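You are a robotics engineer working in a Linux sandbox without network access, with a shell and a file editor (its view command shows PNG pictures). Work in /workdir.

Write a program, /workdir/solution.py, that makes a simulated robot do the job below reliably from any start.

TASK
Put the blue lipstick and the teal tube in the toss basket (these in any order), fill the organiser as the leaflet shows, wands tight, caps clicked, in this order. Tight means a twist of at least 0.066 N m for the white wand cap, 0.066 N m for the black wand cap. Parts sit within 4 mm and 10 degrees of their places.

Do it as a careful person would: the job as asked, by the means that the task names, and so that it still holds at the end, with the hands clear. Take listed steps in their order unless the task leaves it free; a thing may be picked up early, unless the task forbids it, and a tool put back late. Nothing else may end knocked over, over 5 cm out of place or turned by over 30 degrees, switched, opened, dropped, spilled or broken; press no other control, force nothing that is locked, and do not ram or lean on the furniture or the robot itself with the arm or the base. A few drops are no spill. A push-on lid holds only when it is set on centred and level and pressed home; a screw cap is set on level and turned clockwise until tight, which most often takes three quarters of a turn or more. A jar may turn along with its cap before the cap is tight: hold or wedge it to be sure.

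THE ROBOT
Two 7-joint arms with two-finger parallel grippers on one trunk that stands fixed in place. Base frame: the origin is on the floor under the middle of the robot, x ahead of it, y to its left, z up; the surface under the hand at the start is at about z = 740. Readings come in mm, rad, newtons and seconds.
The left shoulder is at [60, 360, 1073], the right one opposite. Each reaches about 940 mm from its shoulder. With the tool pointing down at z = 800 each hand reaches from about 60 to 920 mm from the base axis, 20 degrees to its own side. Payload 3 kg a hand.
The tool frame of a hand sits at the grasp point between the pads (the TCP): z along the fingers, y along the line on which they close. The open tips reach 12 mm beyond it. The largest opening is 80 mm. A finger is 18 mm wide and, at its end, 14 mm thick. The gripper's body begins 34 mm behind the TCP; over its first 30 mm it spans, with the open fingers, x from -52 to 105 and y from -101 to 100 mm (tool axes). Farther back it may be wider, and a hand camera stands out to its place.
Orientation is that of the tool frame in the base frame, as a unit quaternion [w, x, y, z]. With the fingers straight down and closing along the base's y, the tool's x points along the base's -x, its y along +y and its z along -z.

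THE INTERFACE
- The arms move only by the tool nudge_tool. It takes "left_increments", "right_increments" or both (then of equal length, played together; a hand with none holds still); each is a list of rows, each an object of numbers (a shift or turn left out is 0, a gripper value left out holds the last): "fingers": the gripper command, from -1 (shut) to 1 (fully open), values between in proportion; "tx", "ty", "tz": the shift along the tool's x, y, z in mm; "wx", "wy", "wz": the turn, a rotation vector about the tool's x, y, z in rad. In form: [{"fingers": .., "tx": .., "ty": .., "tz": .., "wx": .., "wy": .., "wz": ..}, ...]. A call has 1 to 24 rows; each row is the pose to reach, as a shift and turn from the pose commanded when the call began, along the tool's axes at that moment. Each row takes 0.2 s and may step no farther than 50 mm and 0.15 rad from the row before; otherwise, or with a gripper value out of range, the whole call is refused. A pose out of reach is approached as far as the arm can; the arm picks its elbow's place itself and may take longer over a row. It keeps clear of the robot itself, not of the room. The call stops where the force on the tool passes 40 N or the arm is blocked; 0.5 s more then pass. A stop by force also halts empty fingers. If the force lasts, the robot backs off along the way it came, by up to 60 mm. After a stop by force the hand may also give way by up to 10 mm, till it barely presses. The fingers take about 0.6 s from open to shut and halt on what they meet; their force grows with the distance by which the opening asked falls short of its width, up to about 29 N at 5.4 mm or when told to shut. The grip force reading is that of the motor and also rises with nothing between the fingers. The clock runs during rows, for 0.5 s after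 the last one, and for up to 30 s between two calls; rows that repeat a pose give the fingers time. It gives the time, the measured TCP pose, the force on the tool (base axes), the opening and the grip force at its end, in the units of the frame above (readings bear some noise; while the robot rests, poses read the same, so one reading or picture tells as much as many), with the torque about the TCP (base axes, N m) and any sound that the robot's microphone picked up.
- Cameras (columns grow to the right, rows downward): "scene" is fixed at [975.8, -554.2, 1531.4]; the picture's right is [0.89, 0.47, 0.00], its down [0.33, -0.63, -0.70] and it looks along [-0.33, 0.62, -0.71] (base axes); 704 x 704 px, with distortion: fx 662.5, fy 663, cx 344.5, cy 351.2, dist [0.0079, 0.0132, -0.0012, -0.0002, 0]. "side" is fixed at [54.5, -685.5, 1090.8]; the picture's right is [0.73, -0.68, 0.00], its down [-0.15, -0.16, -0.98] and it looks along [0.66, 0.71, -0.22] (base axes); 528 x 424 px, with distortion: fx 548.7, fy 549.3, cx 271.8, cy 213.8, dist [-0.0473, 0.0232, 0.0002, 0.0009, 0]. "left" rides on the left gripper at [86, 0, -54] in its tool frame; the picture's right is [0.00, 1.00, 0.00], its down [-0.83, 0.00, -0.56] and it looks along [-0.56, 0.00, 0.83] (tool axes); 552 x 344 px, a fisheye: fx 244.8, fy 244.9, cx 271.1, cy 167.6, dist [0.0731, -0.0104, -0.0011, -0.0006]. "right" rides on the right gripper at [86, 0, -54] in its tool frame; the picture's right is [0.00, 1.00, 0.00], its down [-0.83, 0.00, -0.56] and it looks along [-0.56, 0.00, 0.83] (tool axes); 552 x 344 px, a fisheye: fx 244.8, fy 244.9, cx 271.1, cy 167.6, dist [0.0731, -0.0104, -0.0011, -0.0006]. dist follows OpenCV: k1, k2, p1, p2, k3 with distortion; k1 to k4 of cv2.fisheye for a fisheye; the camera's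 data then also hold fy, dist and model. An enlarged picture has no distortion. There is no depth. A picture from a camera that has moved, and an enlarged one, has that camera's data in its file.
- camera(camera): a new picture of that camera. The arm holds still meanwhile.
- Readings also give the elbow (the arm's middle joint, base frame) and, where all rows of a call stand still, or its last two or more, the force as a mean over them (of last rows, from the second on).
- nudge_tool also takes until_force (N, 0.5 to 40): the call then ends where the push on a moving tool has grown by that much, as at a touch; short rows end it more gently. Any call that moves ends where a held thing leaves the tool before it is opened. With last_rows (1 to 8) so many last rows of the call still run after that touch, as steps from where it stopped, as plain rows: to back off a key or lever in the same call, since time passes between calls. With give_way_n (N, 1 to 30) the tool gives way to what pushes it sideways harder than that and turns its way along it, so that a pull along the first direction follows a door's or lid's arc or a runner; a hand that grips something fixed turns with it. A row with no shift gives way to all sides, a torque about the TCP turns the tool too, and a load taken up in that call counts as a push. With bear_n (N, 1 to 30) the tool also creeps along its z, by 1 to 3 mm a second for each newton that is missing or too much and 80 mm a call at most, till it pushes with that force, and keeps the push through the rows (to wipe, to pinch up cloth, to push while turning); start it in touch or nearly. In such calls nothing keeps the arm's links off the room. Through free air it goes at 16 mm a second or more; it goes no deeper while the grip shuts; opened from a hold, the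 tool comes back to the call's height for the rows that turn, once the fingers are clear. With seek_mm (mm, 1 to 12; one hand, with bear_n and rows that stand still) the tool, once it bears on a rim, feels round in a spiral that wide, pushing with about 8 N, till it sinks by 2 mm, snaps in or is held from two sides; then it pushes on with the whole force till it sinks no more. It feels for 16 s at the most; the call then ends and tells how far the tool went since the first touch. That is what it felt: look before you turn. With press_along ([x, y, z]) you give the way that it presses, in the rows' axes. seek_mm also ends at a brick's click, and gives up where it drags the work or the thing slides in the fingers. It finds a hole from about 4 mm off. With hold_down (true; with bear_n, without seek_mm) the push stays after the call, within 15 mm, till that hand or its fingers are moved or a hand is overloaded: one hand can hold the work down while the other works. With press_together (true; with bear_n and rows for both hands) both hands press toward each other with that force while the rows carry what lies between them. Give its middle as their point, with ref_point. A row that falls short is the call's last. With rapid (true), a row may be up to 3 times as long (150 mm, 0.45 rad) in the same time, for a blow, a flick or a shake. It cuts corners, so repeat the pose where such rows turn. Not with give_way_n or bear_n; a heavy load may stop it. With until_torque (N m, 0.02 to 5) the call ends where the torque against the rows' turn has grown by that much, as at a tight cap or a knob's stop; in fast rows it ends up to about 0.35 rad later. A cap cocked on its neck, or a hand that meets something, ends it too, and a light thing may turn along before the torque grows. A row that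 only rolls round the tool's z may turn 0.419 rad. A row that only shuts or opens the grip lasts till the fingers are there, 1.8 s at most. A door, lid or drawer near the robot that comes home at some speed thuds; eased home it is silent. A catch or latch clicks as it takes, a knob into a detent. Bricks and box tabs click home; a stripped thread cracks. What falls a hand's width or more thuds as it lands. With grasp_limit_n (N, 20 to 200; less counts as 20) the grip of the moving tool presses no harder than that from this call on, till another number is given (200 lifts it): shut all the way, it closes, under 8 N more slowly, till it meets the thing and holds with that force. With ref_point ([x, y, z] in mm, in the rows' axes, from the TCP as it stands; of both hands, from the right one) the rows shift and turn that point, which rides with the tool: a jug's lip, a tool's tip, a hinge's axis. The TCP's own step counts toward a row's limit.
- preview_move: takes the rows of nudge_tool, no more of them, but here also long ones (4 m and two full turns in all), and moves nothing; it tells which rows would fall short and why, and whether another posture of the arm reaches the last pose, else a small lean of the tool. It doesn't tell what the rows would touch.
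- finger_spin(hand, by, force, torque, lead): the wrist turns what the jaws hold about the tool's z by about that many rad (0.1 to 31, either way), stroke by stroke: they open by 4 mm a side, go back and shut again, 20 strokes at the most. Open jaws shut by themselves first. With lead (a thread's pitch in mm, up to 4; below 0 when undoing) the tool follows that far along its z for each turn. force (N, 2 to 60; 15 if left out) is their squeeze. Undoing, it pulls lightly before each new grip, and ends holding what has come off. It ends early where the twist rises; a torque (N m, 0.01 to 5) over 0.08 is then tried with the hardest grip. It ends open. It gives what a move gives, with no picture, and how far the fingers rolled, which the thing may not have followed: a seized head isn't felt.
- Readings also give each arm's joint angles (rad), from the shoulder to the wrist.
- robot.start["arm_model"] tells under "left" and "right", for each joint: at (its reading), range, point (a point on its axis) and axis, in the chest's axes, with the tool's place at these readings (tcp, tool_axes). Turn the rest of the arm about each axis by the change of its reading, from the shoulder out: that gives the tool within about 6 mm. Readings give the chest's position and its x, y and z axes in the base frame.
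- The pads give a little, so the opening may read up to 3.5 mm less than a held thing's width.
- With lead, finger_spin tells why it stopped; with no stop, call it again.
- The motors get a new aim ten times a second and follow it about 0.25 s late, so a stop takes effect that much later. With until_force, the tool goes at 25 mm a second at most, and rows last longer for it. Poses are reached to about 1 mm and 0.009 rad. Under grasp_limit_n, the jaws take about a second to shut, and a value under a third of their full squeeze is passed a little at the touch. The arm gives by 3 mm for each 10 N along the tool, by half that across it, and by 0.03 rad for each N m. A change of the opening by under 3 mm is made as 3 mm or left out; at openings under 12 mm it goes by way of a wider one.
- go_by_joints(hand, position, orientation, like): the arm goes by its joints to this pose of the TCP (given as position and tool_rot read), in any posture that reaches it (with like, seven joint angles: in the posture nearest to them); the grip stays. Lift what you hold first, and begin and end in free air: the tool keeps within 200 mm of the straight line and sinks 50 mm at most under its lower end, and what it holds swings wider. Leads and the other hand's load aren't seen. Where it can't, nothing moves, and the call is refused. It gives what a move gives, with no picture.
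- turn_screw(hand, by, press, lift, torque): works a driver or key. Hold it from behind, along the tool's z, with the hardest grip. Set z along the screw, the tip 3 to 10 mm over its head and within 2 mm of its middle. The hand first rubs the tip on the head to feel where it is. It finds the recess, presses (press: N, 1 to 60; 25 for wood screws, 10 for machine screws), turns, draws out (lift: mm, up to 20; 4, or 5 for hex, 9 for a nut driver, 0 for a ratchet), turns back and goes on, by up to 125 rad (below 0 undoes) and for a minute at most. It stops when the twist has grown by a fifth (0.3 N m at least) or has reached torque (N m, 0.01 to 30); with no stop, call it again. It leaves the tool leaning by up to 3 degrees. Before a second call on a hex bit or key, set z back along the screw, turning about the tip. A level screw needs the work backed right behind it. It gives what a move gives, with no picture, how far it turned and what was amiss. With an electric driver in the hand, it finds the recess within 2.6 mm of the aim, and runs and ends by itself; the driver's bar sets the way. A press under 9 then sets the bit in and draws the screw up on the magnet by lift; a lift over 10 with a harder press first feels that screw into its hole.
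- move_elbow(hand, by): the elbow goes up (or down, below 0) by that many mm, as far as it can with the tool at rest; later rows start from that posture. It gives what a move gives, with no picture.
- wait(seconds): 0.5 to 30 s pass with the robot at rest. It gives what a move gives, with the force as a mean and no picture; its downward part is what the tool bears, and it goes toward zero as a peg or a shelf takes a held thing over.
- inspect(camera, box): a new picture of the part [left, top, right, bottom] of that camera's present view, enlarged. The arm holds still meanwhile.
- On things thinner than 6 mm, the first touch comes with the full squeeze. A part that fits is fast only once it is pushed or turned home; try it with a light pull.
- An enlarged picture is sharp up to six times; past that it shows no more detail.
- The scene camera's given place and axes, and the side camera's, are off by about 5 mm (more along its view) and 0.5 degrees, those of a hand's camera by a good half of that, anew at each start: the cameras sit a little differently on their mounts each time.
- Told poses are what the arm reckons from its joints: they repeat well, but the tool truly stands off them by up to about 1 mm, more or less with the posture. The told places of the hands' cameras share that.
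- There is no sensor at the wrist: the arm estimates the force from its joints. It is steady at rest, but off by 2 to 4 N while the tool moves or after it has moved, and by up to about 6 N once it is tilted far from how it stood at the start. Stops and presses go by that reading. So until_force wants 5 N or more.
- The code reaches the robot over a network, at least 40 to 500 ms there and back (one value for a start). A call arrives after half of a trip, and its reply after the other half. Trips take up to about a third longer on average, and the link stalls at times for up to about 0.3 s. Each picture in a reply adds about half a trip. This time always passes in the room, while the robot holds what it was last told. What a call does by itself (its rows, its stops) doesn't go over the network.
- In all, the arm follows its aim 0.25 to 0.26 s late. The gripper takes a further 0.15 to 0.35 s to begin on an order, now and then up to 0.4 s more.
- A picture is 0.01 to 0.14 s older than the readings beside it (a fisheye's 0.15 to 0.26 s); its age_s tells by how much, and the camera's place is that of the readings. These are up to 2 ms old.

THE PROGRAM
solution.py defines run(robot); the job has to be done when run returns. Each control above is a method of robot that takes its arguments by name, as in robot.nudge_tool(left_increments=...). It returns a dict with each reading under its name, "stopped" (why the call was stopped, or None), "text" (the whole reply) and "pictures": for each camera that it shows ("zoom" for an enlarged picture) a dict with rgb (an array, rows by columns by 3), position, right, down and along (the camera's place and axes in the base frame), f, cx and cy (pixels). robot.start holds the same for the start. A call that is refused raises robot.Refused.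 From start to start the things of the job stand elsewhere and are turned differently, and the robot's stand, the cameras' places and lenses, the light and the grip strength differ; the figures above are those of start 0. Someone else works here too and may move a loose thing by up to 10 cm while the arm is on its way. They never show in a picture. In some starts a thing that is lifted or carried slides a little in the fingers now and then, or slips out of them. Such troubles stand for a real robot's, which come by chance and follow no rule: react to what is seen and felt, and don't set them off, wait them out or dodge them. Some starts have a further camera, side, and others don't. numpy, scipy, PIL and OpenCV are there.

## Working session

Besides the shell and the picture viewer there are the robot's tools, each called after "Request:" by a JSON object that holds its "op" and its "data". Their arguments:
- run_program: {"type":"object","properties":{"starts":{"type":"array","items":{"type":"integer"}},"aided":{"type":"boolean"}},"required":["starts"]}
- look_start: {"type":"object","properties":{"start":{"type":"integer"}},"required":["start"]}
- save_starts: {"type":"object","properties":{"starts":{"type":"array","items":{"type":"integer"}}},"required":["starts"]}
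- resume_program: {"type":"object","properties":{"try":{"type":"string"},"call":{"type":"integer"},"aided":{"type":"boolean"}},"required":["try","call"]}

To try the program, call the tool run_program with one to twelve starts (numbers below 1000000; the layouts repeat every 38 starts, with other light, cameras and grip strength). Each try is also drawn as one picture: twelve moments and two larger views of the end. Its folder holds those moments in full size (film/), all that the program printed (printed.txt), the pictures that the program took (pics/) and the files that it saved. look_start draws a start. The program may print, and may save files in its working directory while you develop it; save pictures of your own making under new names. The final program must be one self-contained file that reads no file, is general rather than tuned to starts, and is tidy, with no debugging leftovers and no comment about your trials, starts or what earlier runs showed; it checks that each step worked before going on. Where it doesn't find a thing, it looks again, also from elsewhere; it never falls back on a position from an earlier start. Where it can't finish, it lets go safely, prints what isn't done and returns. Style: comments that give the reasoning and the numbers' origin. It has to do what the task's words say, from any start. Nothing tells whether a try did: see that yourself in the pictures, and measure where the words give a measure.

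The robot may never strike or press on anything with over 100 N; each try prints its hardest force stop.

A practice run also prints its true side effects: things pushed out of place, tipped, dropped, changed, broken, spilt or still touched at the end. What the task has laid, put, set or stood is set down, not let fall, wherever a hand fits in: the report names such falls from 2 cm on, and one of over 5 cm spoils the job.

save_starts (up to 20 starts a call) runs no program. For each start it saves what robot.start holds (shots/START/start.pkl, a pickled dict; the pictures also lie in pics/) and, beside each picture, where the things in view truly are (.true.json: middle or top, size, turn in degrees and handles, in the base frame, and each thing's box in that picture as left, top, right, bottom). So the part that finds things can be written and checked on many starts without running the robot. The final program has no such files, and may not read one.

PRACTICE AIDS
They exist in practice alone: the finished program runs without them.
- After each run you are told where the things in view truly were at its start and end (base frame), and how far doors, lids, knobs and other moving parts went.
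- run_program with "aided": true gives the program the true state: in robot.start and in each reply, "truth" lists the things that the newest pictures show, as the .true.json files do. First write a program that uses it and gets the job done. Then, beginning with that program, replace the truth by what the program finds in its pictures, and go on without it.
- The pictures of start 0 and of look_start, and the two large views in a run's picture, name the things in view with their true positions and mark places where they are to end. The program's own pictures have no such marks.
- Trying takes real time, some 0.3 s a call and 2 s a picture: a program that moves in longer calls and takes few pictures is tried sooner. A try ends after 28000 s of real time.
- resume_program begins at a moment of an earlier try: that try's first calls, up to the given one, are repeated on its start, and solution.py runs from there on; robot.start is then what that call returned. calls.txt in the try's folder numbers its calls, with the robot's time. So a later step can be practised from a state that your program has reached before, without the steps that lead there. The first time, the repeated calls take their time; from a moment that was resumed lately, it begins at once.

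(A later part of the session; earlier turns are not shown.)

```bash
cd /workdir; cat > summ.py <<'E'
import json,glob,pickle
for s in range(40):
    d={}
    for f in glob.glob(f'shots/{s}/pics/*.true.json'):
        for t in json.load(open(f))['things']: d[t['name']]=t
    st=pickle.load(open(f'shots/{s}/start.pkl','rb'))
    print('==',s,list(st['pictures']),st['pictures']['scene']['position'],st['left_position'],st['right_position'],st['chest position'])
    if s<6:
      for n,t in d.items(): print('   ',n,t.get('centre',t.get('top')),t['size'],t['yaw'],t.get('foot_top_z'))
    else: print('   ',', '.join(d))
E
python3 summ.py
```

```text
== 0 ['scene', 'right', 'left', 'side'] [ 975.8 -554.2 1531.4] [522.6, 212.2, 1008.3] [500.3, -178.8, 1006.9] [-0.1, 0.1, 1072.9]
    blue lipstick [538.0, 403.0, 770.0] [20.0, 20.0, 60.0] 148.0 [740.0, 800.0]
    toss basket [708.0, -265.0, 742.0] [108.0, 61.0] -90.0 None
    teal tube [761.0, 260.0, 781.0] [27.0, 19.0, 82.0] -60.0 [740.0, 822.0]
    marble organiser [637.0, 49.0, 755.0] [180.0, 100.0, 30.0] -96.0 [740.0, 770.0]
    gold satin lipstick [792.0, 201.0, 774.0] [20.0, 20.0, 68.0] -144.0 [740.0, 808.0]
    black satin lipstick [755.0, 411.0, 774.0] [20.0, 20.0, 68.0] 113.0 [740.0, 808.0]
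    red satin lipstick [540.0, 274.0, 774.0] [20.0, 20.0, 68.0] 26.0 [740.0, 808.0]
    green satin lipstick [841.0, 114.0, 778.0] [20.0, 20.0, 76.0] 145.0 [740.0, 816.0]
    pink lip cream [813.0, -51.0, 773.0] [19.0, 19.0, 66.0] 65.0 [740.0, 806.0]
    orange lip cream [726.0, 46.0, 789.0] [19.0, 19.0, 98.0] -82.0 [740.0, 838.0]
    purple lip cream [836.0, -271.0, 773.0] [19.0, 19.0, 66.0] 130.0 [740.0, 806.0]
    brown lip cream [750.0, -133.0, 789.0] [19.0, 19.0, 98.0] -84.0 [740.0, 838.0]
    gold lipstick cap [543.0, 73.0, 762.0] [20.0, 20.0, 44.0] -74.0 [740.0, 784.0]
    black lipstick cap [908.0, 314.0, 762.0] [20.0, 20.0, 44.0] 101.0 [740.0, 784.0]
    red lipstick cap [756.0, 323.0, 762.0] [20.0, 20.0, 44.0] -19.0 [740.0, 784.0]
    white wand cap [799.0, -142.0, 795.0] [19.0, 19.0, 86.0] -87.0 [752.0, 838.0]
== 1 ['scene', 'right', 'left', 'side'] [ 792.   619.8 1595.2] [485.0, 271.2, 1067.5] [556.0, -216.4, 1071.8] [-0.1, -0.0, 1073.3]
    blue lipstick [516.0, 348.0, 770.0] [20.0, 20.0, 60.0] -84.0 [740.0, 800.0]
    toss basket [658.0, -265.0, 742.0] [108.0, 61.0] -90.0 None
    teal tube [809.0, 383.0, 781.0] [27.0, 19.0, 82.0] -62.0 [740.0, 822.0]
    marble organiser [736.0, 65.0, 755.0] [180.0, 100.0, 30.0] -25.0 [740.0, 770.0]
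    gold satin lipstick [639.0, 251.0, 774.0] [20.0, 20.0, 68.0] 10.0 [740.0, 808.0]
    black satin lipstick [531.0, 183.0, 774.0] [20.0, 20.0, 68.0] 88.0 [740.0, 808.0]
    red satin lipstick [881.0, 373.0, 774.0] [20.0, 20.0, 68.0] 165.0 [740.0, 808.0]
    green satin lipstick [659.0, 211.0, 778.0] [20.0, 20.0, 76.0] -165.0 [740.0, 816.0]
    pink lip cream [556.0, 17.0, 773.0] [19.0, 19.0, 66.0] 126.0 [740.0, 806.0]
    orange lip cream [571.0, -83.0, 789.0] [19.0, 19.0, 98.0] -117.0 [740.0, 838.0]
    purple lip cream [580.0, -195.0, 773.0] [19.0, 19.0, 66.0] 110.0 [740.0, 806.0]
    brown lip cream [713.0, -132.0, 789.0] [19.0, 19.0, 98.0] -85.0 [740.0, 838.0]
    gold lipstick cap [601.0, 104.0, 762.0] [20.0, 20.0, 44.0] 141.0 [740.0, 784.0]
    black lipstick cap [487.0, 37.0, 762.0] [20.0, 20.0, 44.0] -121.0 [740.0, 784.0]
    red lipstick cap [744.0, 256.0, 762.0] [20.0, 20.0, 44.0] -87.0 [740.0, 784.0]
    white wand cap [779.0, -93.0, 795.0] [19.0, 19.0, 86.0] -91.0 [752.0, 838.0]
== 2 ['scene', 'right', 'left', 'side'] [ -74.9    3.8 1525.3] [520.9, 276.4, 1082.9] [614.2, -210.8, 1005.4] [-0.1, -0.0, 1072.9]
    blue lipstick [800.0, 269.0, 770.0] [20.0, 20.0, 60.0] -20.0 [740.0, 800.0]
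    toss basket [708.0, -265.0, 742.0] [108.0, 61.0] -90.0 None
    teal tube [680.0, 390.0, 781.0] [27.0, 19.0, 82.0] -63.0 [740.0, 822.0]
    marble organiser [571.0, 50.0, 755.0] [180.0, 100.0, 30.0] 146.0 [740.0, 770.0]
    gold satin lipstick [603.0, 271.0, 774.0] [20.0, 20.0, 68.0] -137.0 [740.0, 808.0]
    black satin lipstick [739.0, 245.0, 774.0] [20.0, 20.0, 68.0] 166.0 [740.0, 808.0]
    red satin lipstick [629.0, 363.0, 774.0] [20.0, 20.0, 68.0] 152.0 [740.0, 808.0]
    green satin lipstick [949.0, 309.0, 778.0] [20.0, 20.0, 76.0] -176.0 [740.0, 816.0]
    pink lip cream [766.0, 193.0, 773.0] [19.0, 19.0, 66.0] -151.0 [740.0, 806.0]
    orange lip cream [822.0, -84.0, 789.0] [19.0, 19.0, 98.0] -64.0 [740.0, 838.0]
    purple lip cream [728.0, 295.0, 773.0] [19.0, 19.0, 66.0] 144.0 [740.0, 806.0]
    brown lip cream [816.0, -148.0, 789.0] [19.0, 19.0, 98.0] -49.0 [740.0, 838.0]
    gold lipstick cap [858.0, 212.0, 762.0] [20.0, 20.0, 44.0] -53.0 [740.0, 784.0]
    black lipstick cap [708.0, -76.0, 762.0] [20.0, 20.0, 44.0] 54.0 [740.0, 784.0]
    red lipstick cap [816.0, 341.0, 762.0] [20.0, 20.0, 44.0] -33.0 [740.0, 784.0]
    white wand cap [766.0, 16.0, 795.0] [19.0, 19.0, 86.0] -82.0 [752.0, 838.0]
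== 3 ['scene', 'right', 'left', 'side'] [ -84.    -3.4 1508.6] [625.6, 142.0, 1019.2] [511.4, -267.1, 1080.3] [0.1, -0.0, 1073.0]
    blue lipstick [433.0, -22.0, 770.0] [20.0, 20.0, 60.0] 109.0 [740.0, 800.0]
    toss basket [608.0, -315.0, 742.0] [108.0, 61.0] -90.0 None
    teal tube [725.0, 251.0, 781.0] [27.0, 19.0, 82.0] -53.0 [740.0, 822.0]
    marble organiser [601.0, -49.0, 755.0] [180.0, 100.0, 30.0] -179.0 [740.0, 770.0]
    gold satin lipstick [544.0, 355.0, 774.0] [20.0, 20.0, 68.0] -108.0 [740.0, 808.0]
    black satin lipstick [747.0, -19.0, 774.0] [20.0, 20.0, 68.0] -163.0 [740.0, 808.0]
    red satin lipstick [544.0, 81.0, 774.0] [20.0, 20.0, 68.0] 151.0 [740.0, 808.0]
    green satin lipstick [677.0, 97.0, 778.0] [20.0, 20.0, 76.0] -68.0 [740.0, 816.0]
    pink lip cream [483.0, 33.0, 773.0] [19.0, 19.0, 66.0] -35.0 [740.0, 806.0]
    orange lip cream [652.0, -134.0, 789.0] [19.0, 19.0, 98.0] -76.0 [740.0, 838.0]
    purple lip cream [686.0, -291.0, 773.0] [19.0, 19.0, 66.0] -23.0 [740.0, 806.0]
    brown lip cream [594.0, -183.0, 789.0] [19.0, 19.0, 98.0] -90.0 [740.0, 838.0]
    gold lipstick cap [441.0, 189.0, 762.0] [20.0, 20.0, 44.0] -174.0 [740.0, 784.0]
    black lipstick cap [481.0, -119.0, 762.0] [20.0, 20.0, 44.0] -115.0 [740.0, 784.0]
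    red lipstick cap [529.0, 165.0, 762.0] [20.0, 20.0, 44.0] 154.0 [740.0, 784.0]
    white wand cap [700.0, -193.0, 795.0] [19.0, 19.0, 86.0] -93.0 [752.0, 838.0]
== 4 ['scene', 'right', 'left', 'side'] [ -80.5   12.  1515.6] [575.9, 253.8, 1053.0] [608.4, -300.4, 998.5] [0.0, -0.0, 1072.9]
    blue lipstick [430.0, 259.0, 770.0] [20.0, 20.0, 60.0] 55.0 [740.0, 800.0]
    toss basket [549.0, -241.0, 742.0] [108.0, 61.0] -140.0 None
    teal tube [696.0, 194.0, 781.0] [27.0, 19.0, 82.0] -67.0 [740.0, 822.0]
    marble organiser [668.0, 19.0, 755.0] [180.0, 100.0, 30.0] -94.0 [740.0, 770.0]
    gold satin lipstick [606.0, 394.0, 774.0] [20.0, 20.0, 68.0] 158.0 [740.0, 808.0]
    black satin lipstick [528.0, 71.0, 774.0] [20.0, 20.0, 68.0] -22.0 [740.0, 808.0]
    red satin lipstick [736.0, -141.0, 774.0] [20.0, 20.0, 68.0] -75.0 [740.0, 808.0]
    green satin lipstick [690.0, 298.0, 778.0] [20.0, 20.0, 76.0] -96.0 [740.0, 816.0]
    pink lip cream [560.0, -80.0, 773.0] [19.0, 19.0, 66.0] -161.0 [740.0, 806.0]
    orange lip cream [691.0, -148.0, 789.0] [19.0, 19.0, 98.0] -123.0 [740.0, 838.0]
    purple lip cream [786.0, -212.0, 773.0] [19.0, 19.0, 66.0] 89.0 [740.0, 806.0]
    brown lip cream [715.0, -198.0, 789.0] [19.0, 19.0, 98.0] -96.0 [740.0, 838.0]
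    gold lipstick cap [808.0, 393.0, 762.0] [20.0, 20.0, 44.0] -176.0 [740.0, 784.0]
    black lipstick cap [804.0, 7.0, 762.0] [20.0, 20.0, 44.0] 45.0 [740.0, 784.0]
    red lipstick cap [775.0, 295.0, 762.0] [20.0, 20.0, 44.0] -77.0 [740.0, 784.0]
    white wand cap [791.0, -87.0, 795.0] [19.0, 19.0, 86.0] -82.0 [752.0, 838.0]
== 5 ['scene', 'right', 'left', 'side'] [ -74.8   -2.3 1525.5] [663.1, 208.5, 1005.4] [483.9, -254.6, 1069.6] [0.1, 0.1, 1073.1]
    blue lipstick [558.0, -87.0, 770.0] [20.0, 20.0, 60.0] 155.0 [740.0, 800.0]
    toss basket [658.0, -365.0, 742.0] [108.0, 61.0] -90.0 None
    teal tube [799.0, 251.0, 781.0] [27.0, 19.0, 82.0] -59.0 [740.0, 822.0]
    marble organiser [763.0, 53.0, 755.0] [180.0, 100.0, 30.0] -176.0 [740.0, 770.0]
    gold satin lipstick [600.0, 63.0, 774.0] [20.0, 20.0, 68.0] -150.0 [740.0, 808.0]
    black satin lipstick [705.0, 171.0, 774.0] [20.0, 20.0, 68.0] 167.0 [740.0, 808.0]
    red satin lipstick [624.0, -57.0, 774.0] [20.0, 20.0, 68.0] -137.0 [740.0, 808.0]
    green satin lipstick [800.0, 169.0, 778.0] [20.0, 20.0, 76.0] -118.0 [740.0, 816.0]
    pink lip cream [791.0, -252.0, 773.0] [19.0, 19.0, 66.0] -119.0 [740.0, 806.0]
    orange lip cream [731.0, -110.0, 789.0] [19.0, 19.0, 98.0] -113.0 [740.0, 838.0]
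    purple lip cream [822.0, -73.0, 773.0] [19.0, 19.0, 66.0] -3.0 [740.0, 806.0]
    brown lip cream [666.0, -204.0, 789.0] [19.0, 19.0, 98.0] -58.0 [740.0, 838.0]
    gold lipstick cap [780.0, -108.0, 762.0] [20.0, 20.0, 44.0] 85.0 [740.0, 784.0]
    black lipstick cap [646.0, 218.0, 762.0] [20.0, 20.0, 44.0] 41.0 [740.0, 784.0]
    red lipstick cap [664.0, 305.0, 762.0] [20.0, 20.0, 44.0] 177.0 [740.0, 784.0]
    white wand cap [755.0, -159.0, 795.0] [19.0, 19.0, 86.0] -100.0 [752.0, 838.0]
== 6 ['scene', 'right', 'left', 'side'] [ 159.9  749.6 1387.4] [479.4, 223.3, 1073.7] [576.9, -189.4, 1052.1] [-0.0, 0.0, 1072.8]
    blue lipstick, toss basket, teal tube, marble organiser, gold satin lipstick, black satin lipstick, red satin lipstick, green satin lipstick, pink lip cream, orange lip cream, purple lip cream, brown lip cream, gold lipstick cap, black lipstick cap, red lipstick cap, white wand cap
== 7 ['scene', 'right', 'left', 'side'] [ 489.7  921.  1393.5] [477.3, 252.2, 1002.6] [590.2, -111.4, 991.3] [-0.1, -0.0, 1072.9]
    blue lipstick, toss basket, teal tube, marble organiser, gold satin lipstick, black satin lipstick, red satin lipstick, green satin lipstick, pink lip cream, orange lip cream, purple lip cream, brown lip cream, gold lipstick cap, black lipstick cap, red lipstick cap, white wand cap
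== 8 ['scene', 'right', 'left', 'side'] [ 923.1 -527.5 1453.8] [519.0, 309.5, 1066.1] [505.7, -106.9, 1073.8] [-0.1, 0.1, 1073.0]
    blue lipstick, toss basket, teal tube, marble organiser, gold satin lipstick, black satin lipstick, red satin lipstick, green satin lipstick, pink lip cream, orange lip cream, purple lip cream, brown lip cream, gold lipstick cap, black lipstick cap, red lipstick cap, white wand cap
== 9 ['scene', 'right', 'left', 'side'] [ -84.6    3.8 1507.7] [528.8, 255.6, 1037.6] [608.8, -230.1, 1026.5] [0.1, 0.1, 1072.9]
    blue lipstick, toss basket, teal tube, marble organiser, gold satin lipstick, black satin lipstick, red satin lipstick, green satin lipstick, pink lip cream, orange lip cream, purple lip cream, brown lip cream, gold lipstick cap, black lipstick cap, red lipstick cap, white wand cap
== 10 ['scene', 'right', 'left', 'side'] [-8.3500e+01 -8.0000e-01  1.5094e+03] [439.7, 267.7, 1088.7] [602.6, -181.3, 1085.6] [-0.0, -0.1, 1073.1]
    blue lipstick, toss basket, teal tube, marble organiser, gold satin lipstick, black satin lipstick, red satin lipstick, green satin lipstick, pink lip cream, orange lip cream, purple lip cream, brown lip cream, gold lipstick cap, black lipstick cap, red lipstick cap, white wand cap
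== 11 ['scene', 'right', 'left', 'side'] [ -81.6    3.6 1512.2] [564.4, 338.8, 1037.8] [539.0, -144.0, 999.1] [0.1, -0.1, 1072.9]
    blue lipstick, toss basket, teal tube, marble organiser, gold satin lipstick, black satin lipstick, red satin lipstick, green satin lipstick, pink lip cream, orange lip cream, purple lip cream, brown lip cream, gold lipstick cap, black lipstick cap, red lipstick cap, white wand cap
== 12 ['scene', 'right', 'left', 'side'] [-353.2 1200.1 1823.3] [529.9, 415.3, 1094.3] [406.8, -56.9, 1092.1] [0.0, -0.0, 1073.1]
    blue lipstick, toss basket, teal tube, marble organiser, gold satin lipstick, black satin lipstick, red satin lipstick, green satin lipstick, pink lip cream, orange lip cream, purple lip cream, brown lip cream, gold lipstick cap, black lipstick cap, red lipstick cap, white wand cap
== 13 ['scene', 'right', 'left', 'side'] [  84.1  636.9 1393.5] [521.8, 269.8, 1077.4] [603.2, -209.5, 1008.4] [-0.2, -0.0, 1073.1]
    blue lipstick, toss basket, teal tube, marble organiser, gold satin lipstick, black satin lipstick, red satin lipstick, green satin lipstick, pink lip cream, orange lip cream, purple lip cream, brown lip cream, gold lipstick cap, black lipstick cap, red lipstick cap, white wand cap
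== 14 ['scene', 'right', 'left', 'side'] [ -88.4   10.2 1503.3] [592.7, 259.0, 1005.7] [514.9, -201.9, 1081.2] [-0.0, -0.0, 1072.9]
    blue lipstick, toss basket, teal tube, marble organiser, gold satin lipstick, black satin lipstick, red satin lipstick, green satin lipstick, pink lip cream, orange lip cream, purple lip cream, brown lip cream, gold lipstick cap, black lipstick cap, red lipstick cap, white wand cap
== 15 ['scene', 'right', 'left', 'side'] [ -75.5    9.  1524.8] [502.2, 364.6, 1088.4] [405.6, -64.0, 1085.2] [0.1, -0.1, 1072.9]
    blue lipstick, toss basket, teal tube, marble organiser, gold satin lipstick, black satin lipstick, red satin lipstick, green satin lipstick, pink lip cream, orange lip cream, purple lip cream, brown lip cream, gold lipstick cap, black lipstick cap, red lipstick cap, white wand cap
== 16 ['scene', 'right', 'left', 'side'] [ -77.7   18.7 1523.3] [501.4, 306.4, 1072.8] [560.6, -162.4, 1056.5] [-0.0, 0.2, 1072.9]
    blue lipstick, toss basket, teal tube, marble organiser, gold satin lipstick, black satin lipstick, red satin lipstick, green satin lipstick, pink lip cream, orange lip cream, purple lip cream, brown lip cream, gold lipstick cap, black lipstick cap, red lipstick cap, white wand cap
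== 17 ['scene', 'right', 'left', 'side'] [   5.3  927.3 1565.6] [540.4, 287.9, 1081.4] [522.0, -103.9, 1070.8] [0.1, 0.0, 1073.0]
    blue lipstick, toss basket, teal tube, marble organiser, gold satin lipstick, black satin lipstick, red satin lipstick, green satin lipstick, pink lip cream, orange lip cream, purple lip cream, brown lip cream, gold lipstick cap, black lipstick cap, red lipstick cap, white wand cap
== 18 ['scene', 'right', 'left', 'side'] [ -78.9   20.4 1521.4] [489.1, 346.9, 1088.8] [479.2, -77.8, 1026.2] [0.0, -0.1, 1073.1]
    blue lipstick, toss basket, teal tube, marble organiser, gold satin lipstick, black satin lipstick, red satin lipstick, green satin lipstick, pink lip cream, orange lip cream, purple lip cream, brown lip cream, gold lipstick cap, black lipstick cap, red lipstick cap, white wand cap
== 19 ['scene', 'right', 'left', 'side'] [ 596.5  635.9 1483.2] [493.2, 302.7, 1073.2] [635.2, -190.3, 1043.9] [0.1, 0.2, 1073.0]
    blue lipstick, toss basket, teal tube, marble organiser, gold satin lipstick, black satin lipstick, red satin lipstick, green satin lipstick, pink lip cream, orange lip cream, purple lip cream, brown lip cream, gold lipstick cap, black lipstick cap, red lipstick cap, white wand cap
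== 20 ['scene', 'right', 'left', 'side'] [ 948.9  576.7 1462.4] [597.3, 356.0, 1036.1] [573.5, -176.2, 1016.0] [-0.1, 0.0, 1073.0]
    blue lipstick, toss basket, teal tube, marble organiser, gold satin lipstick, black satin lipstick, red satin lipstick, green satin lipstick, pink lip cream, orange lip cream, purple lip cream, brown lip cream, gold lipstick cap, black lipstick cap, red lipstick cap, white wand cap
== 21 ['scene', 'right', 'left', 'side'] [ -90.9   19.2 1502.5] [480.3, 418.9, 1093.1] [606.7, -114.1, 1044.7] [-0.1, -0.0, 1073.1]
    blue lipstick, toss basket, teal tube, marble organiser, gold satin lipstick, black satin lipstick, red satin lipstick, green satin lipstick, pink lip cream, orange lip cream, purple lip cream, brown lip cream, gold lipstick cap, black lipstick cap, red lipstick cap, white wand cap
== 22 ['scene', 'right', 'left', 'side'] [ 885.9  481.5 1588.2] [592.4, 284.9, 1039.2] [598.0, -233.7, 1056.3] [-0.0, 0.1, 1073.0]
    blue lipstick, toss basket, teal tube, marble organiser, gold satin lipstick, black satin lipstick, red satin lipstick, green satin lipstick, pink lip cream, orange lip cream, purple lip cream, brown lip cream, gold lipstick cap, black lipstick cap, red lipstick cap, white wand cap
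== 23 ['scene', 'right', 'left', 'side'] [ -77.9    5.6 1519. ] [557.9, 327.2, 1072.5] [502.7, -183.1, 1082.0] [0.2, -0.0, 1073.0]
    blue lipstick, toss basket, teal tube, marble organiser, gold satin lipstick, black satin lipstick, red satin lipstick, green satin lipstick, pink lip cream, orange lip cream, purple lip cream, brown lip cream, gold lipstick cap, black lipstick cap, red lipstick cap, white wand cap
== 24 ['scene', 'right', 'left', 'side'] [ 936.7  943.5 1671.1] [643.3, 240.4, 1076.2] [514.2, -233.5, 1079.5] [-0.2, 0.0, 1073.0]
    blue lipstick, toss basket, teal tube, marble organiser, gold satin lipstick, black satin lipstick, red satin lipstick, green satin lipstick, pink lip cream, orange lip cream, purple lip cream, brown lip cream, gold lipstick cap, black lipstick cap, red lipstick cap, white wand cap
== 25 ['scene', 'right', 'left', 'side'] [ 798.8  519.8 1594. ] [524.8, 235.7, 1067.6] [605.0, -175.1, 999.8] [0.0, 0.0, 1072.9]
    blue lipstick, toss basket, teal tube, marble organiser, gold satin lipstick, black satin lipstick, red satin lipstick, green satin lipstick, pink lip cream, orange lip cream, purple lip cream, brown lip cream, gold lipstick cap, black lipstick cap, red lipstick cap, white wand cap
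== 26 ['scene', 'right', 'left', 'side'] [ 832.4 -575.9 1358.3] [481.7, 185.2, 1071.6] [541.9, -225.0, 990.6] [-0.1, -0.3, 1072.9]
    blue lipstick, toss basket, teal tube, marble organiser, gold satin lipstick, black satin lipstick, red satin lipstick, green satin lipstick, pink lip cream, orange lip cream, purple lip cream, brown lip cream, gold lipstick cap, black lipstick cap, red lipstick cap, white wand cap
== 27 ['scene', 'right', 'left', 'side'] [ 902.9  639.  1477.9] [527.3, 339.1, 1022.1] [569.1, -127.6, 1026.8] [0.1, 0.1, 1073.1]
    blue lipstick, toss basket, teal tube, marble organiser, gold satin lipstick, black satin lipstick, red satin lipstick, green satin lipstick, pink lip cream, orange lip cream, purple lip cream, brown lip cream, gold lipstick cap, black lipstick cap, red lipstick cap, white wand cap
== 28 ['scene', 'right', 'left', 'side'] [-7.9700e+01 -1.0000e-01  1.5155e+03] [518.6, 234.9, 1003.3] [511.2, -250.3, 1022.4] [0.1, -0.0, 1073.1]
    blue lipstick, toss basket, teal tube, marble organiser, gold satin lipstick, black satin lipstick, red satin lipstick, green satin lipstick, pink lip cream, orange lip cream, purple lip cream, brown lip cream, gold lipstick cap, black lipstick cap, red lipstick cap, white wand cap
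== 29 ['scene', 'right', 'left', 'side'] [ 884.1  603.  1440.2] [485.0, 180.4, 992.6] [595.7, -199.6, 1060.0] [0.1, -0.1, 1073.0]
    blue lipstick, toss basket, teal tube, marble organiser, gold satin lipstick, black satin lipstick, red satin lipstick, green satin lipstick, pink lip cream, orange lip cream, purple lip cream, brown lip cream, gold lipstick cap, black lipstick cap, red lipstick cap, white wand cap
== 30 ['scene', 'right', 'left', 'side'] [ 592.1  772.  1542.7] [467.5, 335.2, 989.1] [673.2, -150.0, 1044.4] [-0.1, 0.1, 1073.2]
    blue lipstick, toss basket, teal tube, marble organiser, gold satin lipstick, black satin lipstick, red satin lipstick, green satin lipstick, pink lip cream, orange lip cream, purple lip cream, brown lip cream, gold lipstick cap, black lipstick cap, red lipstick cap, white wand cap
== 31 ['scene', 'right', 'left', 'side'] [ 817.6  975.3 1722. ] [430.7, 301.9, 1001.1] [587.3, -126.1, 1049.8] [-0.1, -0.2, 1073.0]
    blue lipstick, toss basket, teal tube, marble organiser, gold satin lipstick, black satin lipstick, red satin lipstick, green satin lipstick, pink lip cream, orange lip cream, purple lip cream, brown lip cream, gold lipstick cap, black lipstick cap, red lipstick cap, white wand cap
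== 32 ['scene', 'right', 'left', 'side'] [-8.5100e+01 -1.1000e+00  1.5068e+03] [604.4, 316.8, 994.2] [585.2, -158.9, 988.9] [0.1, -0.1, 1072.9]
    blue lipstick, toss basket, teal tube, marble organiser, gold satin lipstick, black satin lipstick, red satin lipstick, green satin lipstick, pink lip cream, orange lip cream, purple lip cream, brown lip cream, gold lipstick cap, black lipstick cap, red lipstick cap, white wand cap
== 33 ['scene', 'right', 'left', 'side'] [ 748.7  730.1 1408.4] [576.3, 189.4, 1051.9] [588.8, -343.1, 1036.1] [-0.1, 0.0, 1073.0]
    blue lipstick, toss basket, teal tube, marble organiser, gold satin lipstick, black satin lipstick, red satin lipstick, green satin lipstick, pink lip cream, orange lip cream, purple lip cream, brown lip cream, gold lipstick cap, black lipstick cap, red lipstick cap, white wand cap
== 34 ['scene', 'right', 'left', 'side'] [ 942.5 -700.6 1365. ] [655.3, 197.5, 1013.4] [537.9, -196.2, 1055.3] [-0.0, -0.0, 1073.0]
    blue lipstick, toss basket, teal tube, marble organiser, gold satin lipstick, black satin lipstick, red satin lipstick, green satin lipstick, pink lip cream, orange lip cream, purple lip cream, brown lip cream, gold lipstick cap, black lipstick cap, red lipstick cap, white wand cap
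== 35 ['scene', 'right', 'left', 'side'] [ 690.4  690.7 1493. ] [447.9, 287.8, 1018.3] [660.7, -207.3, 1035.8] [0.2, 0.1, 1072.9]
    blue lipstick, toss basket, teal tube, marble organiser, gold satin lipstick, black satin lipstick, red satin lipstick, green satin lipstick, pink lip cream, orange lip cream, purple lip cream, brown lip cream, gold lipstick cap, black lipstick cap, red lipstick cap, white wand cap
== 36 ['scene', 'right', 'left', 'side'] [ 718.5 -708.8 1417.4] [561.7, 192.6, 1018.3] [507.5, -297.5, 1015.0] [-0.1, -0.1, 1073.1]
    blue lipstick, toss basket, teal tube, marble organiser, gold satin lipstick, black satin lipstick, red satin lipstick, green satin lipstick, pink lip cream, orange lip cream, purple lip cream, brown lip cream, gold lipstick cap, black lipstick cap, red lipstick cap, white wand cap
== 37 ['scene', 'right', 'left', 'side'] [ 921.8  609.7 1426. ] [554.5, 158.6, 1020.0] [642.4, -259.7, 1048.8] [-0.1, 0.1, 1073.0]
    blue lipstick, toss basket, teal tube, marble organiser, gold satin lipstick, black satin lipstick, red satin lipstick, green satin lipstick, pink lip cream, orange lip cream, purple lip cream, brown lip cream, gold lipstick cap, black lipstick cap, red lipstick cap, white wand cap
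== 38 ['scene', 'right', 'left', 'side'] [ 849.3 -548.5 1597.7] [529.8, 265.8, 1010.7] [538.5, -219.6, 1002.8] [-0.2, -0.0, 1072.9]
    blue lipstick, toss basket, teal tube, marble organiser, gold satin lipstick, black satin lipstick, red satin lipstick, green satin lipstick, pink lip cream, orange lip cream, purple lip cream, brown lip cream, gold lipstick cap, black lipstick cap, red lipstick cap, white wand cap
== 39 ['scene', 'right', 'left', 'side'] [ 963.5 -563.7 1488.9] [586.0, 321.1, 1077.8] [631.2, -185.5, 1084.9] [0.1, 0.1, 1072.9]
    blue lipstick, toss basket, teal tube, marble organiser, gold satin lipstick, black satin lipstick, red satin lipstick, green satin lipstick, pink lip cream, orange lip cream, purple lip cream, brown lip cream, gold lipstick cap, black lipstick cap, red lipstick cap, white wand cap
```

```bash
cd /workdir; mkdir -p v; python3 -c "
import cv2,numpy as np
for k in range(0,40,6):
    ims=[cv2.imread(f'shots/{s}/pics/000_scene.png') if s<40 else np.zeros((704,704,3),np.uint8) for s in range(k,k+6)]
    print([i.shape for i in ims])
    ims=[cv2.resize(i,(660,660)) for i in ims]
    cv2.imwrite(f'v/m{k}.png',np.vstack([np.hstack(ims[:3]),np.hstack(ims[3:])]))
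"
```

```text
[(704, 704, 3), (704, 704, 3), (704, 704, 3), (704, 704, 3), (704, 704, 3), (704, 704, 3)]
[(704, 704, 3), (704, 704, 3), (704, 704, 3), (704, 704, 3), (704, 704, 3), (704, 704, 3)]
[(704, 704, 3), (704, 704, 3), (704, 704, 3), (704, 704, 3), (704, 704, 3), (704, 704, 3)]
[(704, 704, 3), (704, 704, 3), (704, 704, 3), (704, 704, 3), (704, 704, 3), (704, 704, 3)]
[(704, 704, 3), (704, 704, 3), (704, 704, 3), (704, 704, 3), (704, 704, 3), (704, 704, 3)]
[(704, 704, 3), (704, 704, 3), (704, 704, 3), (704, 704, 3), (704, 704, 3), (704, 704, 3)]
[(704, 704, 3), (704, 704, 3), (704, 704, 3), (704, 704, 3), (704, 704, 3), (704, 704, 3)]
```

View /workdir/v/m0.png

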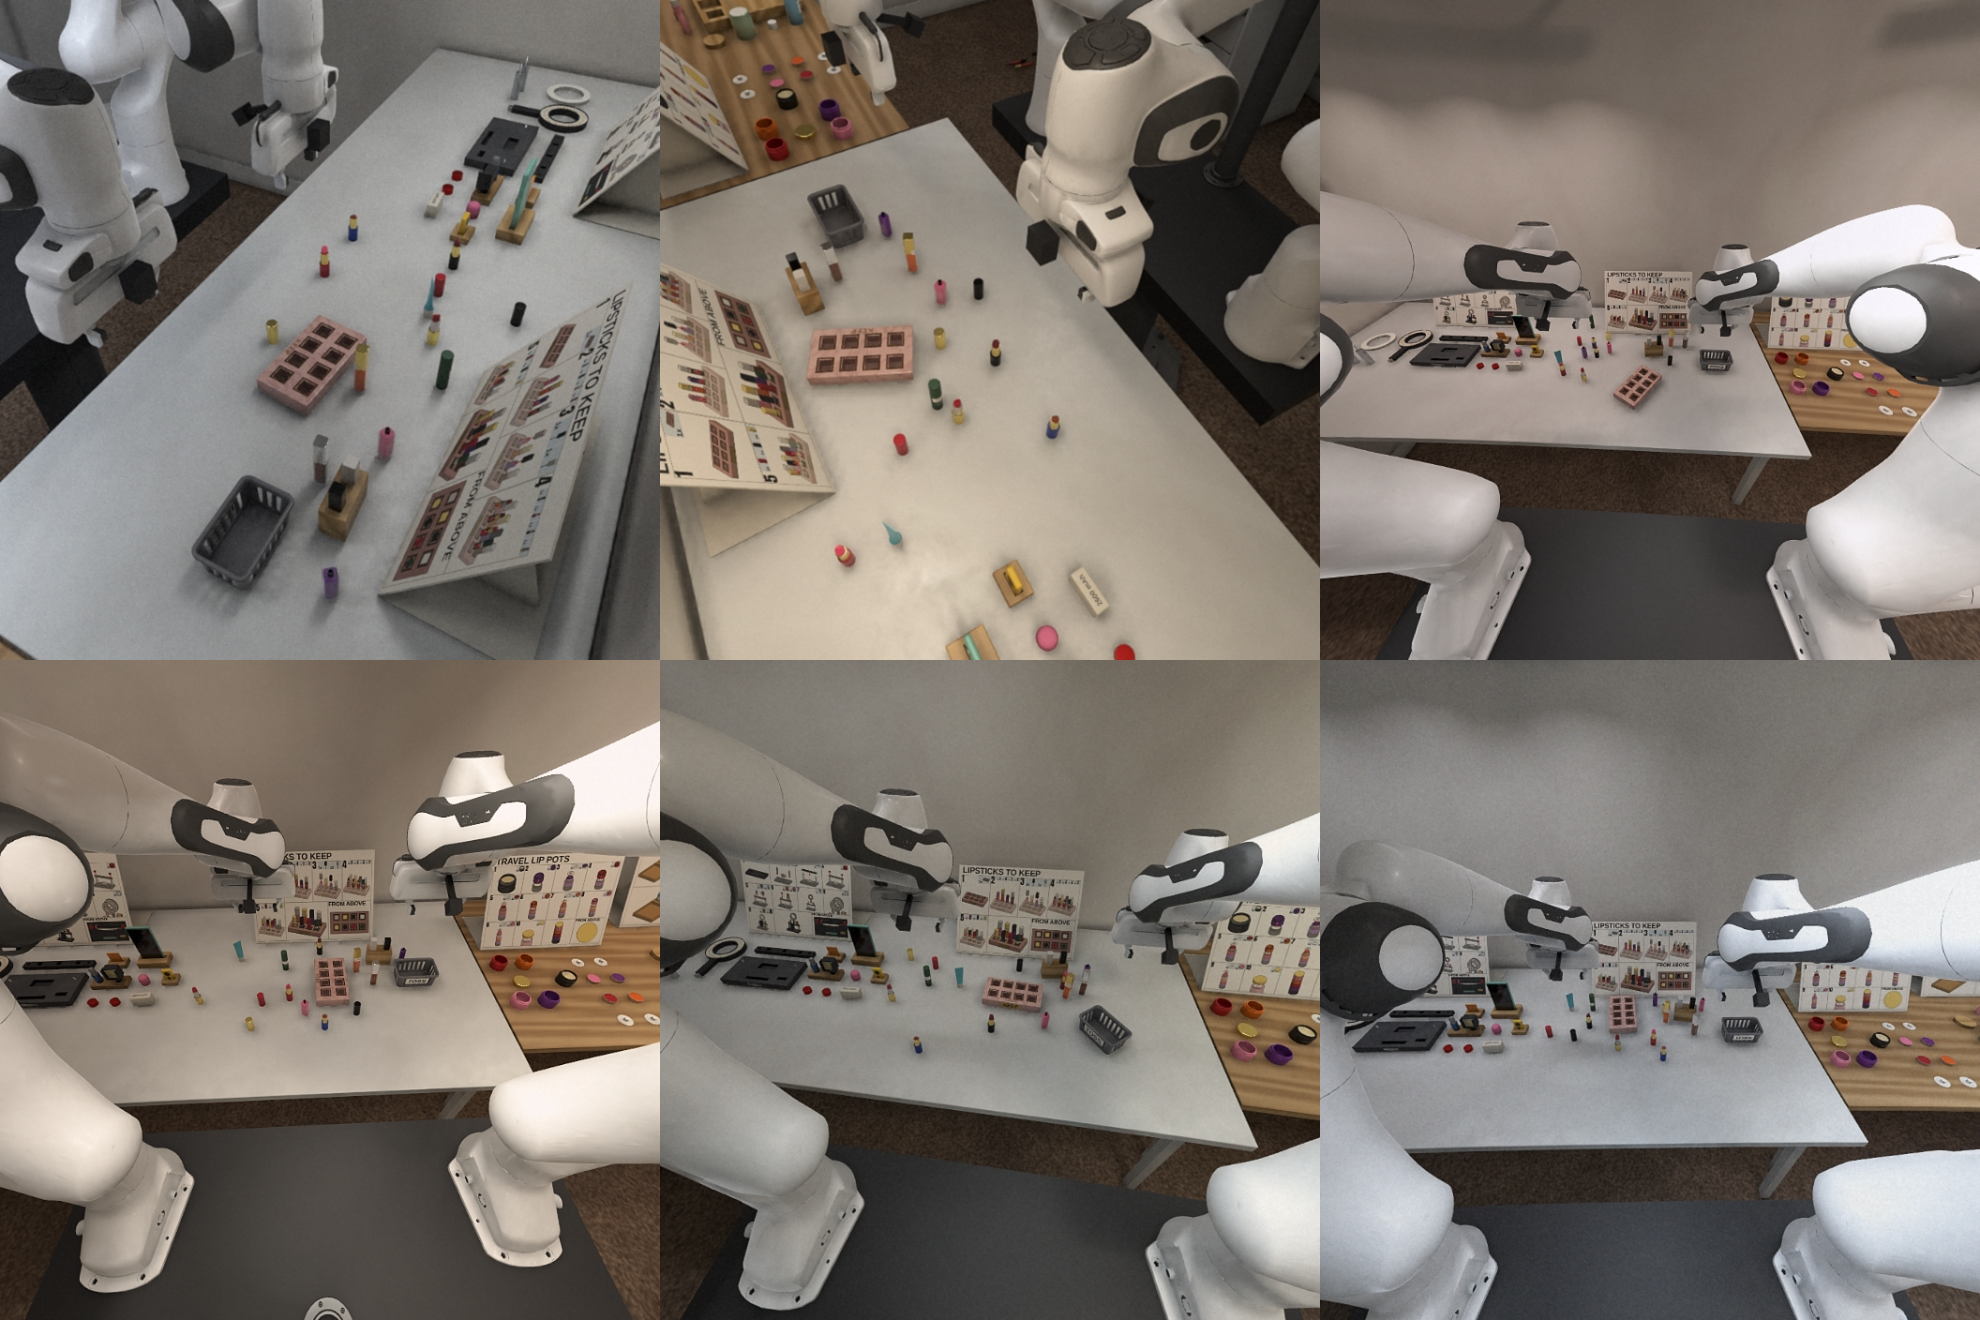

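View /workdir/v/m6.png

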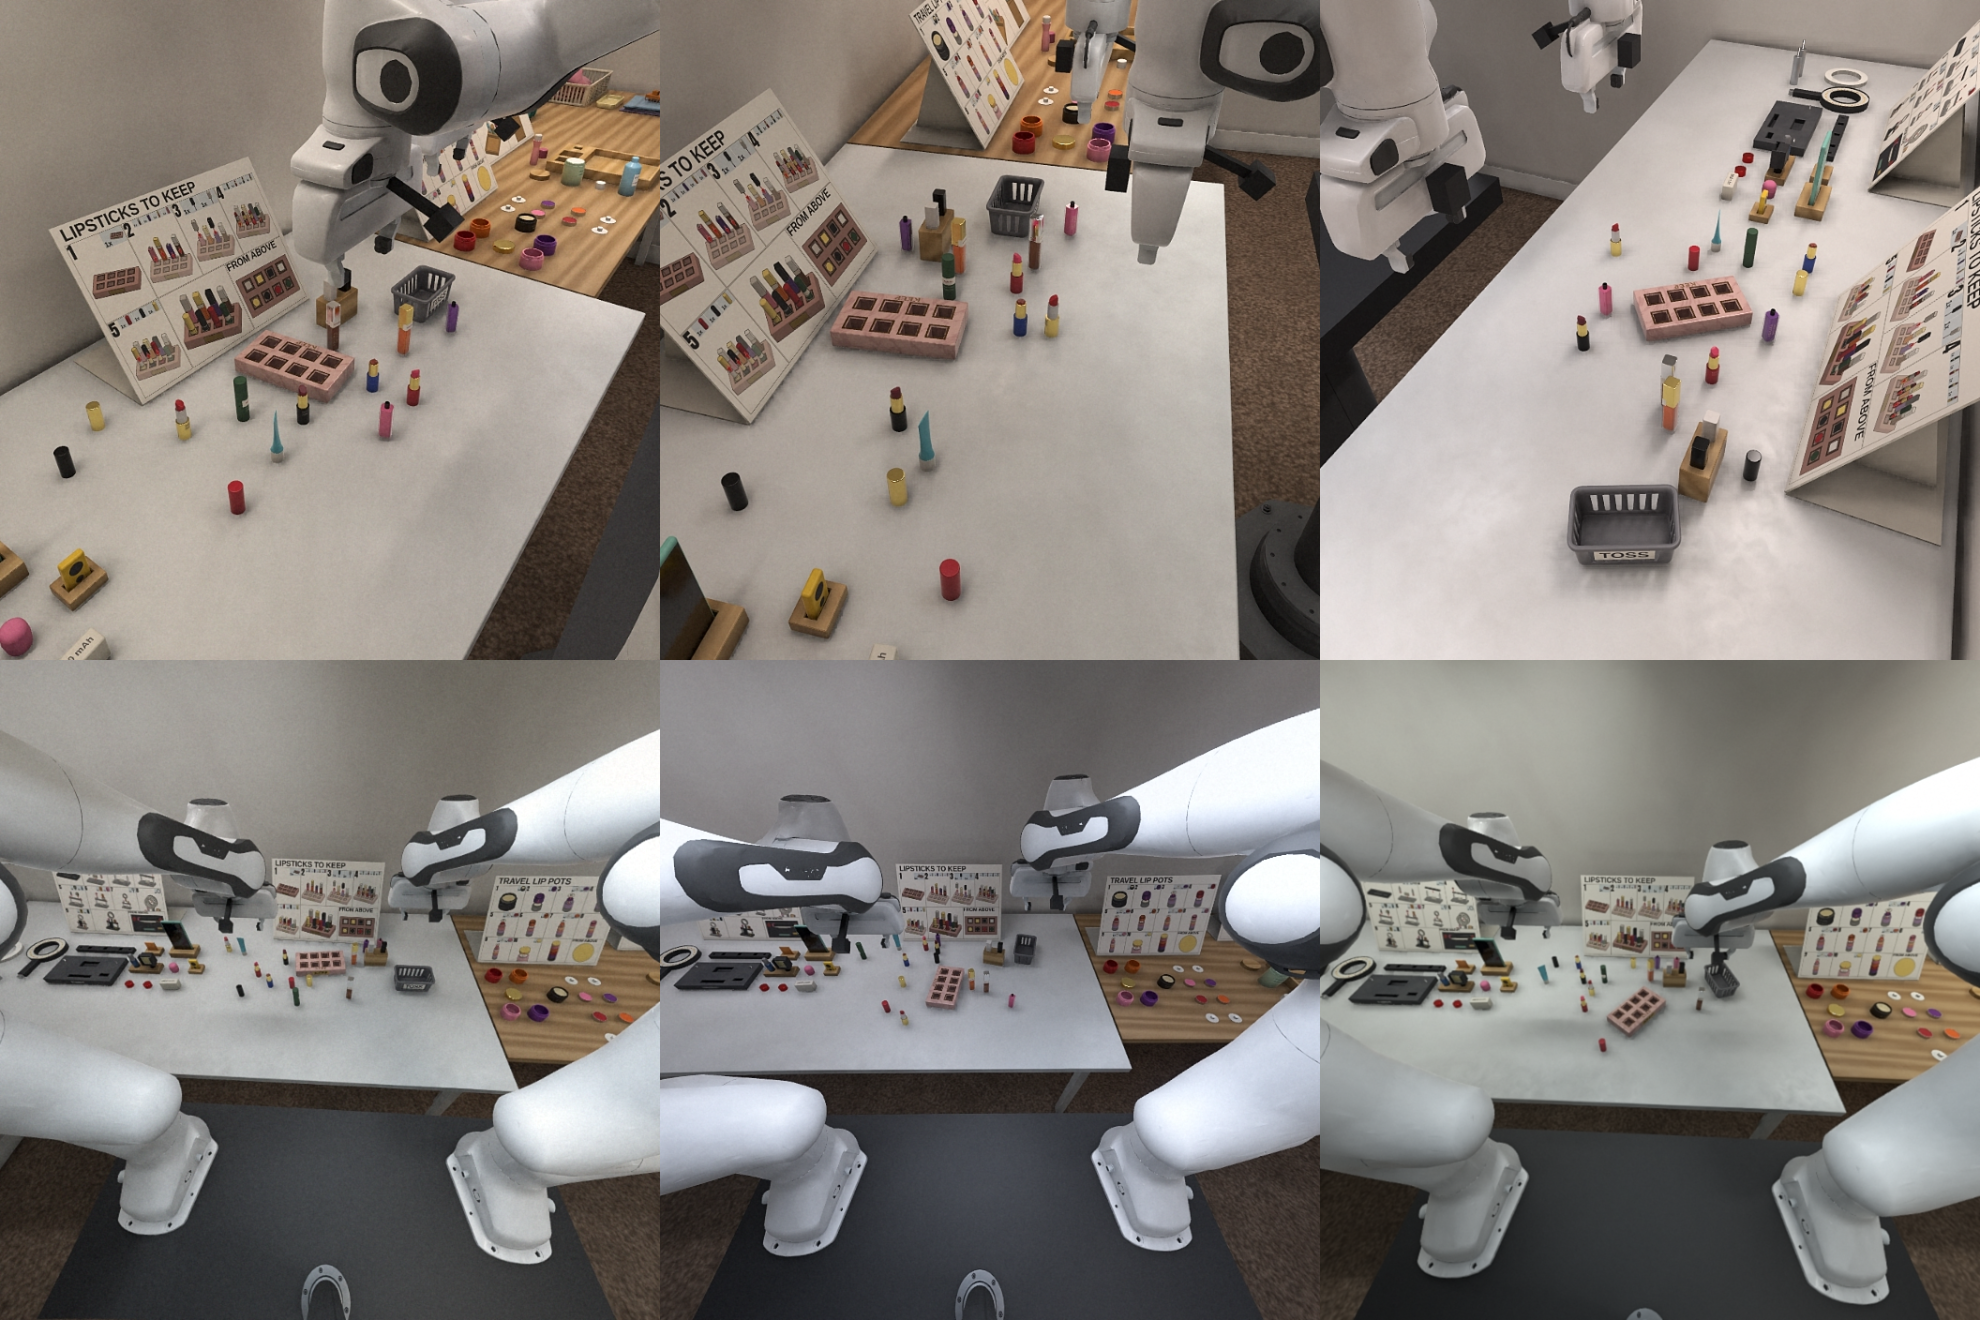

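```bash
cd /workdir; cat > solution.py <<'E'
import numpy as np, cv2, time, os
from scipy.spatial.transform import Rotation as Ro
def rotm(q): return Ro.from_quat([q[1],q[2],q[3],q[0]]).as_matrix()
def run(robot):
    print(os.getcwd())
    s=robot.start
    print([t['name'] for t in s.get('truth',[])] if isinstance(s.get('truth'),list) else s.get('truth'))
    # right hand: tilt so camera faces the leaflet
    rows=[dict(wy=-0.5*k/6, tx=-100*k/6, ty=150*k/6,tz=0) for k in range(1,7)]
    r=robot.nudge_tool(right_increments=rows)
    print(r['text']); print(list(r['pictures']), r.keys())
    r=robot.camera(camera='right')
    print(r['text'])
    r=robot.inspect(camera='right',box=[150,60,400,310])
    print(r['text']); print({k:(v if k!='rgb' else v.shape) for k,v in r['pictures']['zoom'].items()})
    r=robot.inspect(camera='scene',box=[40,160,340,440])
    print(r['text']); print({k:(v if k!='rgb' else v.shape) for k,v in r['pictures']['zoom'].items()})
    r=robot.inspect(camera='scene',box=[220,230,340,350])
    r=robot.inspect(camera='scene',box=[230,320,390,440])
E
```

```text
(no output)
```

Request:
{"op": "run_program", "data": {"starts": [6], "aided": true}}

```text
start 6: the program ran to its end; ended at 3 s after 6 calls; force stops 0; side effects: none; picture: runs/003_start6/film.png
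truly, at the start (base frame, mm): blue lipstick middle [552.0, 61.0, 770.0], turned 39.0 degrees; toss basket top [608.0, -215.0, 742.0], turned -90.0 degrees; teal tube middle [580.0, 274.0, 781.0], turned -58.0 degrees; marble organiser middle [684.0, 99.0, 755.0], turned 7.0 degrees; gold satin lipstick middle [723.0, 318.0, 774.0], turned -62.0 degrees; black satin lipstick middle [598.0, 189.0, 774.0], turned -100.0 degrees; red satin lipstick middle [481.0, 52.0, 774.0], turned 59.0 degrees; green satin lipstick middle [678.0, 238.0, 778.0], turned -59.0 degrees; pink lip cream middle [478.0, 143.0, 773.0], turned 18.0 degrees; orange lip cream middle [560.0, -55.0, 789.0], turned -97.0 degrees; purple lip cream middle [522.0, -167.0, 773.0], turned 41.0 degrees; brown lip cream middle [667.0, 10.0, 789.0], turned -101.0 degrees; gold lipstick cap middle [845.0, 382.0, 762.0], turned -85.0 degrees; black lipstick cap middle [802.0, 467.0, 762.0], turned 12.0 degrees; red lipstick cap middle [565.0, 374.0, 762.0], turned 124.0 degrees; white wand cap middle [720.0, -57.0, 795.0], turned -93.0 degrees
truly, at the end (base frame, mm): blue lipstick middle [552.0, 61.0, 770.0], turned 39.0 degrees; toss basket top [608.0, -215.0, 742.0], turned -90.0 degrees; teal tube middle [580.0, 274.0, 781.0], turned -58.0 degrees; marble organiser middle [684.0, 99.0, 755.0], turned 7.0 degrees; gold satin lipstick middle [723.0, 318.0, 774.0], turned -62.0 degrees; black satin lipstick middle [598.0, 189.0, 774.0], turned -100.0 degrees; red satin lipstick middle [481.0, 52.0, 774.0], turned 59.0 degrees; green satin lipstick middle [678.0, 238.0, 778.0], turned -59.0 degrees; pink lip cream middle [478.0, 143.0, 773.0], turned 18.0 degrees; orange lip cream middle [560.0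, -55.0, 789.0], turned -97.0 degrees; purple lip cream middle [522.0, -167.0, 773.0], turned 41.0 degrees; brown lip cream middle [667.0, 10.0, 789.0], turned -101.0 degrees; gold lipstick cap middle [845.0, 382.0, 762.0], turned -85.0 degrees; black lipstick cap middle [802.0, 467.0, 762.0], turned 12.0 degrees; red lipstick cap middle [565.0, 374.0, 762.0], turned 124.0 degrees; white wand cap middle [720.0, -57.0, 795.0], turned -93.0 degrees
/workdir/runs/003_start6
['blue lipstick', 'toss basket', 'teal tube', 'marble organiser', 'gold satin lipstick', 'black satin lipstick', 'red satin lipstick', 'green satin lipstick', 'pink lip cream', 'orange lip cream', 'purple lip cream', 'brown lip cream', 'gold lipstick cap', 'black lipstick cap', 'red lipstick cap', 'white wand cap']
clock: 1.8
left_position: [479.2, 223.2, 1073.9]
left_tool_rot: [-0.001, 0.0, 1.0, 0.0]
left_ft_force: [-0.1, 1.4, -0.3]
left_moment: [-0.1, 0.05, 0.04]
left_finger_gap: 80.0
left_grasp_force: 0.2
left_joint angles: [0.169, -0.323, 0.138, 2.407, 0.051, 1.058, 0.276]
left_elbow: [35.0, 352.9, 1399.2]
right_position: [676.1, -39.2, 1052.5]
right_tool_rot: [0.248, 0.001, 0.969, -0.002]
right_ft_force: [-0.5, 0.3, -1.7]
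right_moment: [-0.09, -0.37, -0.05]
right_finger_gap: 80.0
right_grasp_force: 0.1
right_joint angles: [0.429, 0.283, 0.08, 1.883, -0.483, 0.583, 0.857]
right_elbow: [209.2, -284.1, 1353.0]
right joints allow a turn about the tool's z of: [1.222, -4.712]
chest position: [-0.2, -0.1, 1072.8]
chest axes: [[1.0, 0.0001, 0.0002], [-0.0001, 1.0, 0.0001], [-0.0002, -0.0001, 1.0]]
[] dict_keys(['stopped', 'text', 'clock', 'left_position', 'left_tool_rot', 'left_ft_force', 'left_moment', 'left_finger_gap', 'left_grasp_force', 'left_joint angles', 'left_elbow', 'right_position', 'right_tool_rot', 'right_ft_force', 'right_moment', 'right_finger_gap', 'right_grasp_force', 'right_joint angles', 'right_elbow', "right joints allow a turn about the tool's z of", 'chest position', 'chest axes', 'truth', 'pictures'])
taken
1.85 times; it has an f, cx and cy of its own
{'position': array([ 574.5,  -38.2, 1058.5]), 'right': array([ 2.0e-04,  1.0e+00, -1.1e-03]), 'down': array([4.564e-01, 8.000e-04, 8.898e-01]), 'along': array([ 8.898e-01, -7.000e-04, -4.564e-01]), 'f': 452.4, 'cx': 265.7, 'cy': 231.6, 'age_s': 0.251, 'rgb': (552, 552, 3)}
2.35 times; it has an f, cx and cy of its own
{'position': array([ 159.9,  749.6, 1387.4]), 'right': array([-0.8091, -0.5877,  0.    ]), 'down': array([-0.3295,  0.4535, -0.8281]), 'along': array([ 0.4867, -0.67  , -0.5606]), 'f': 1540.2, 'cx': 714.5, 'cy': 471.8, 'age_s': 0.048, 'rgb': (704, 704, 3)}
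```

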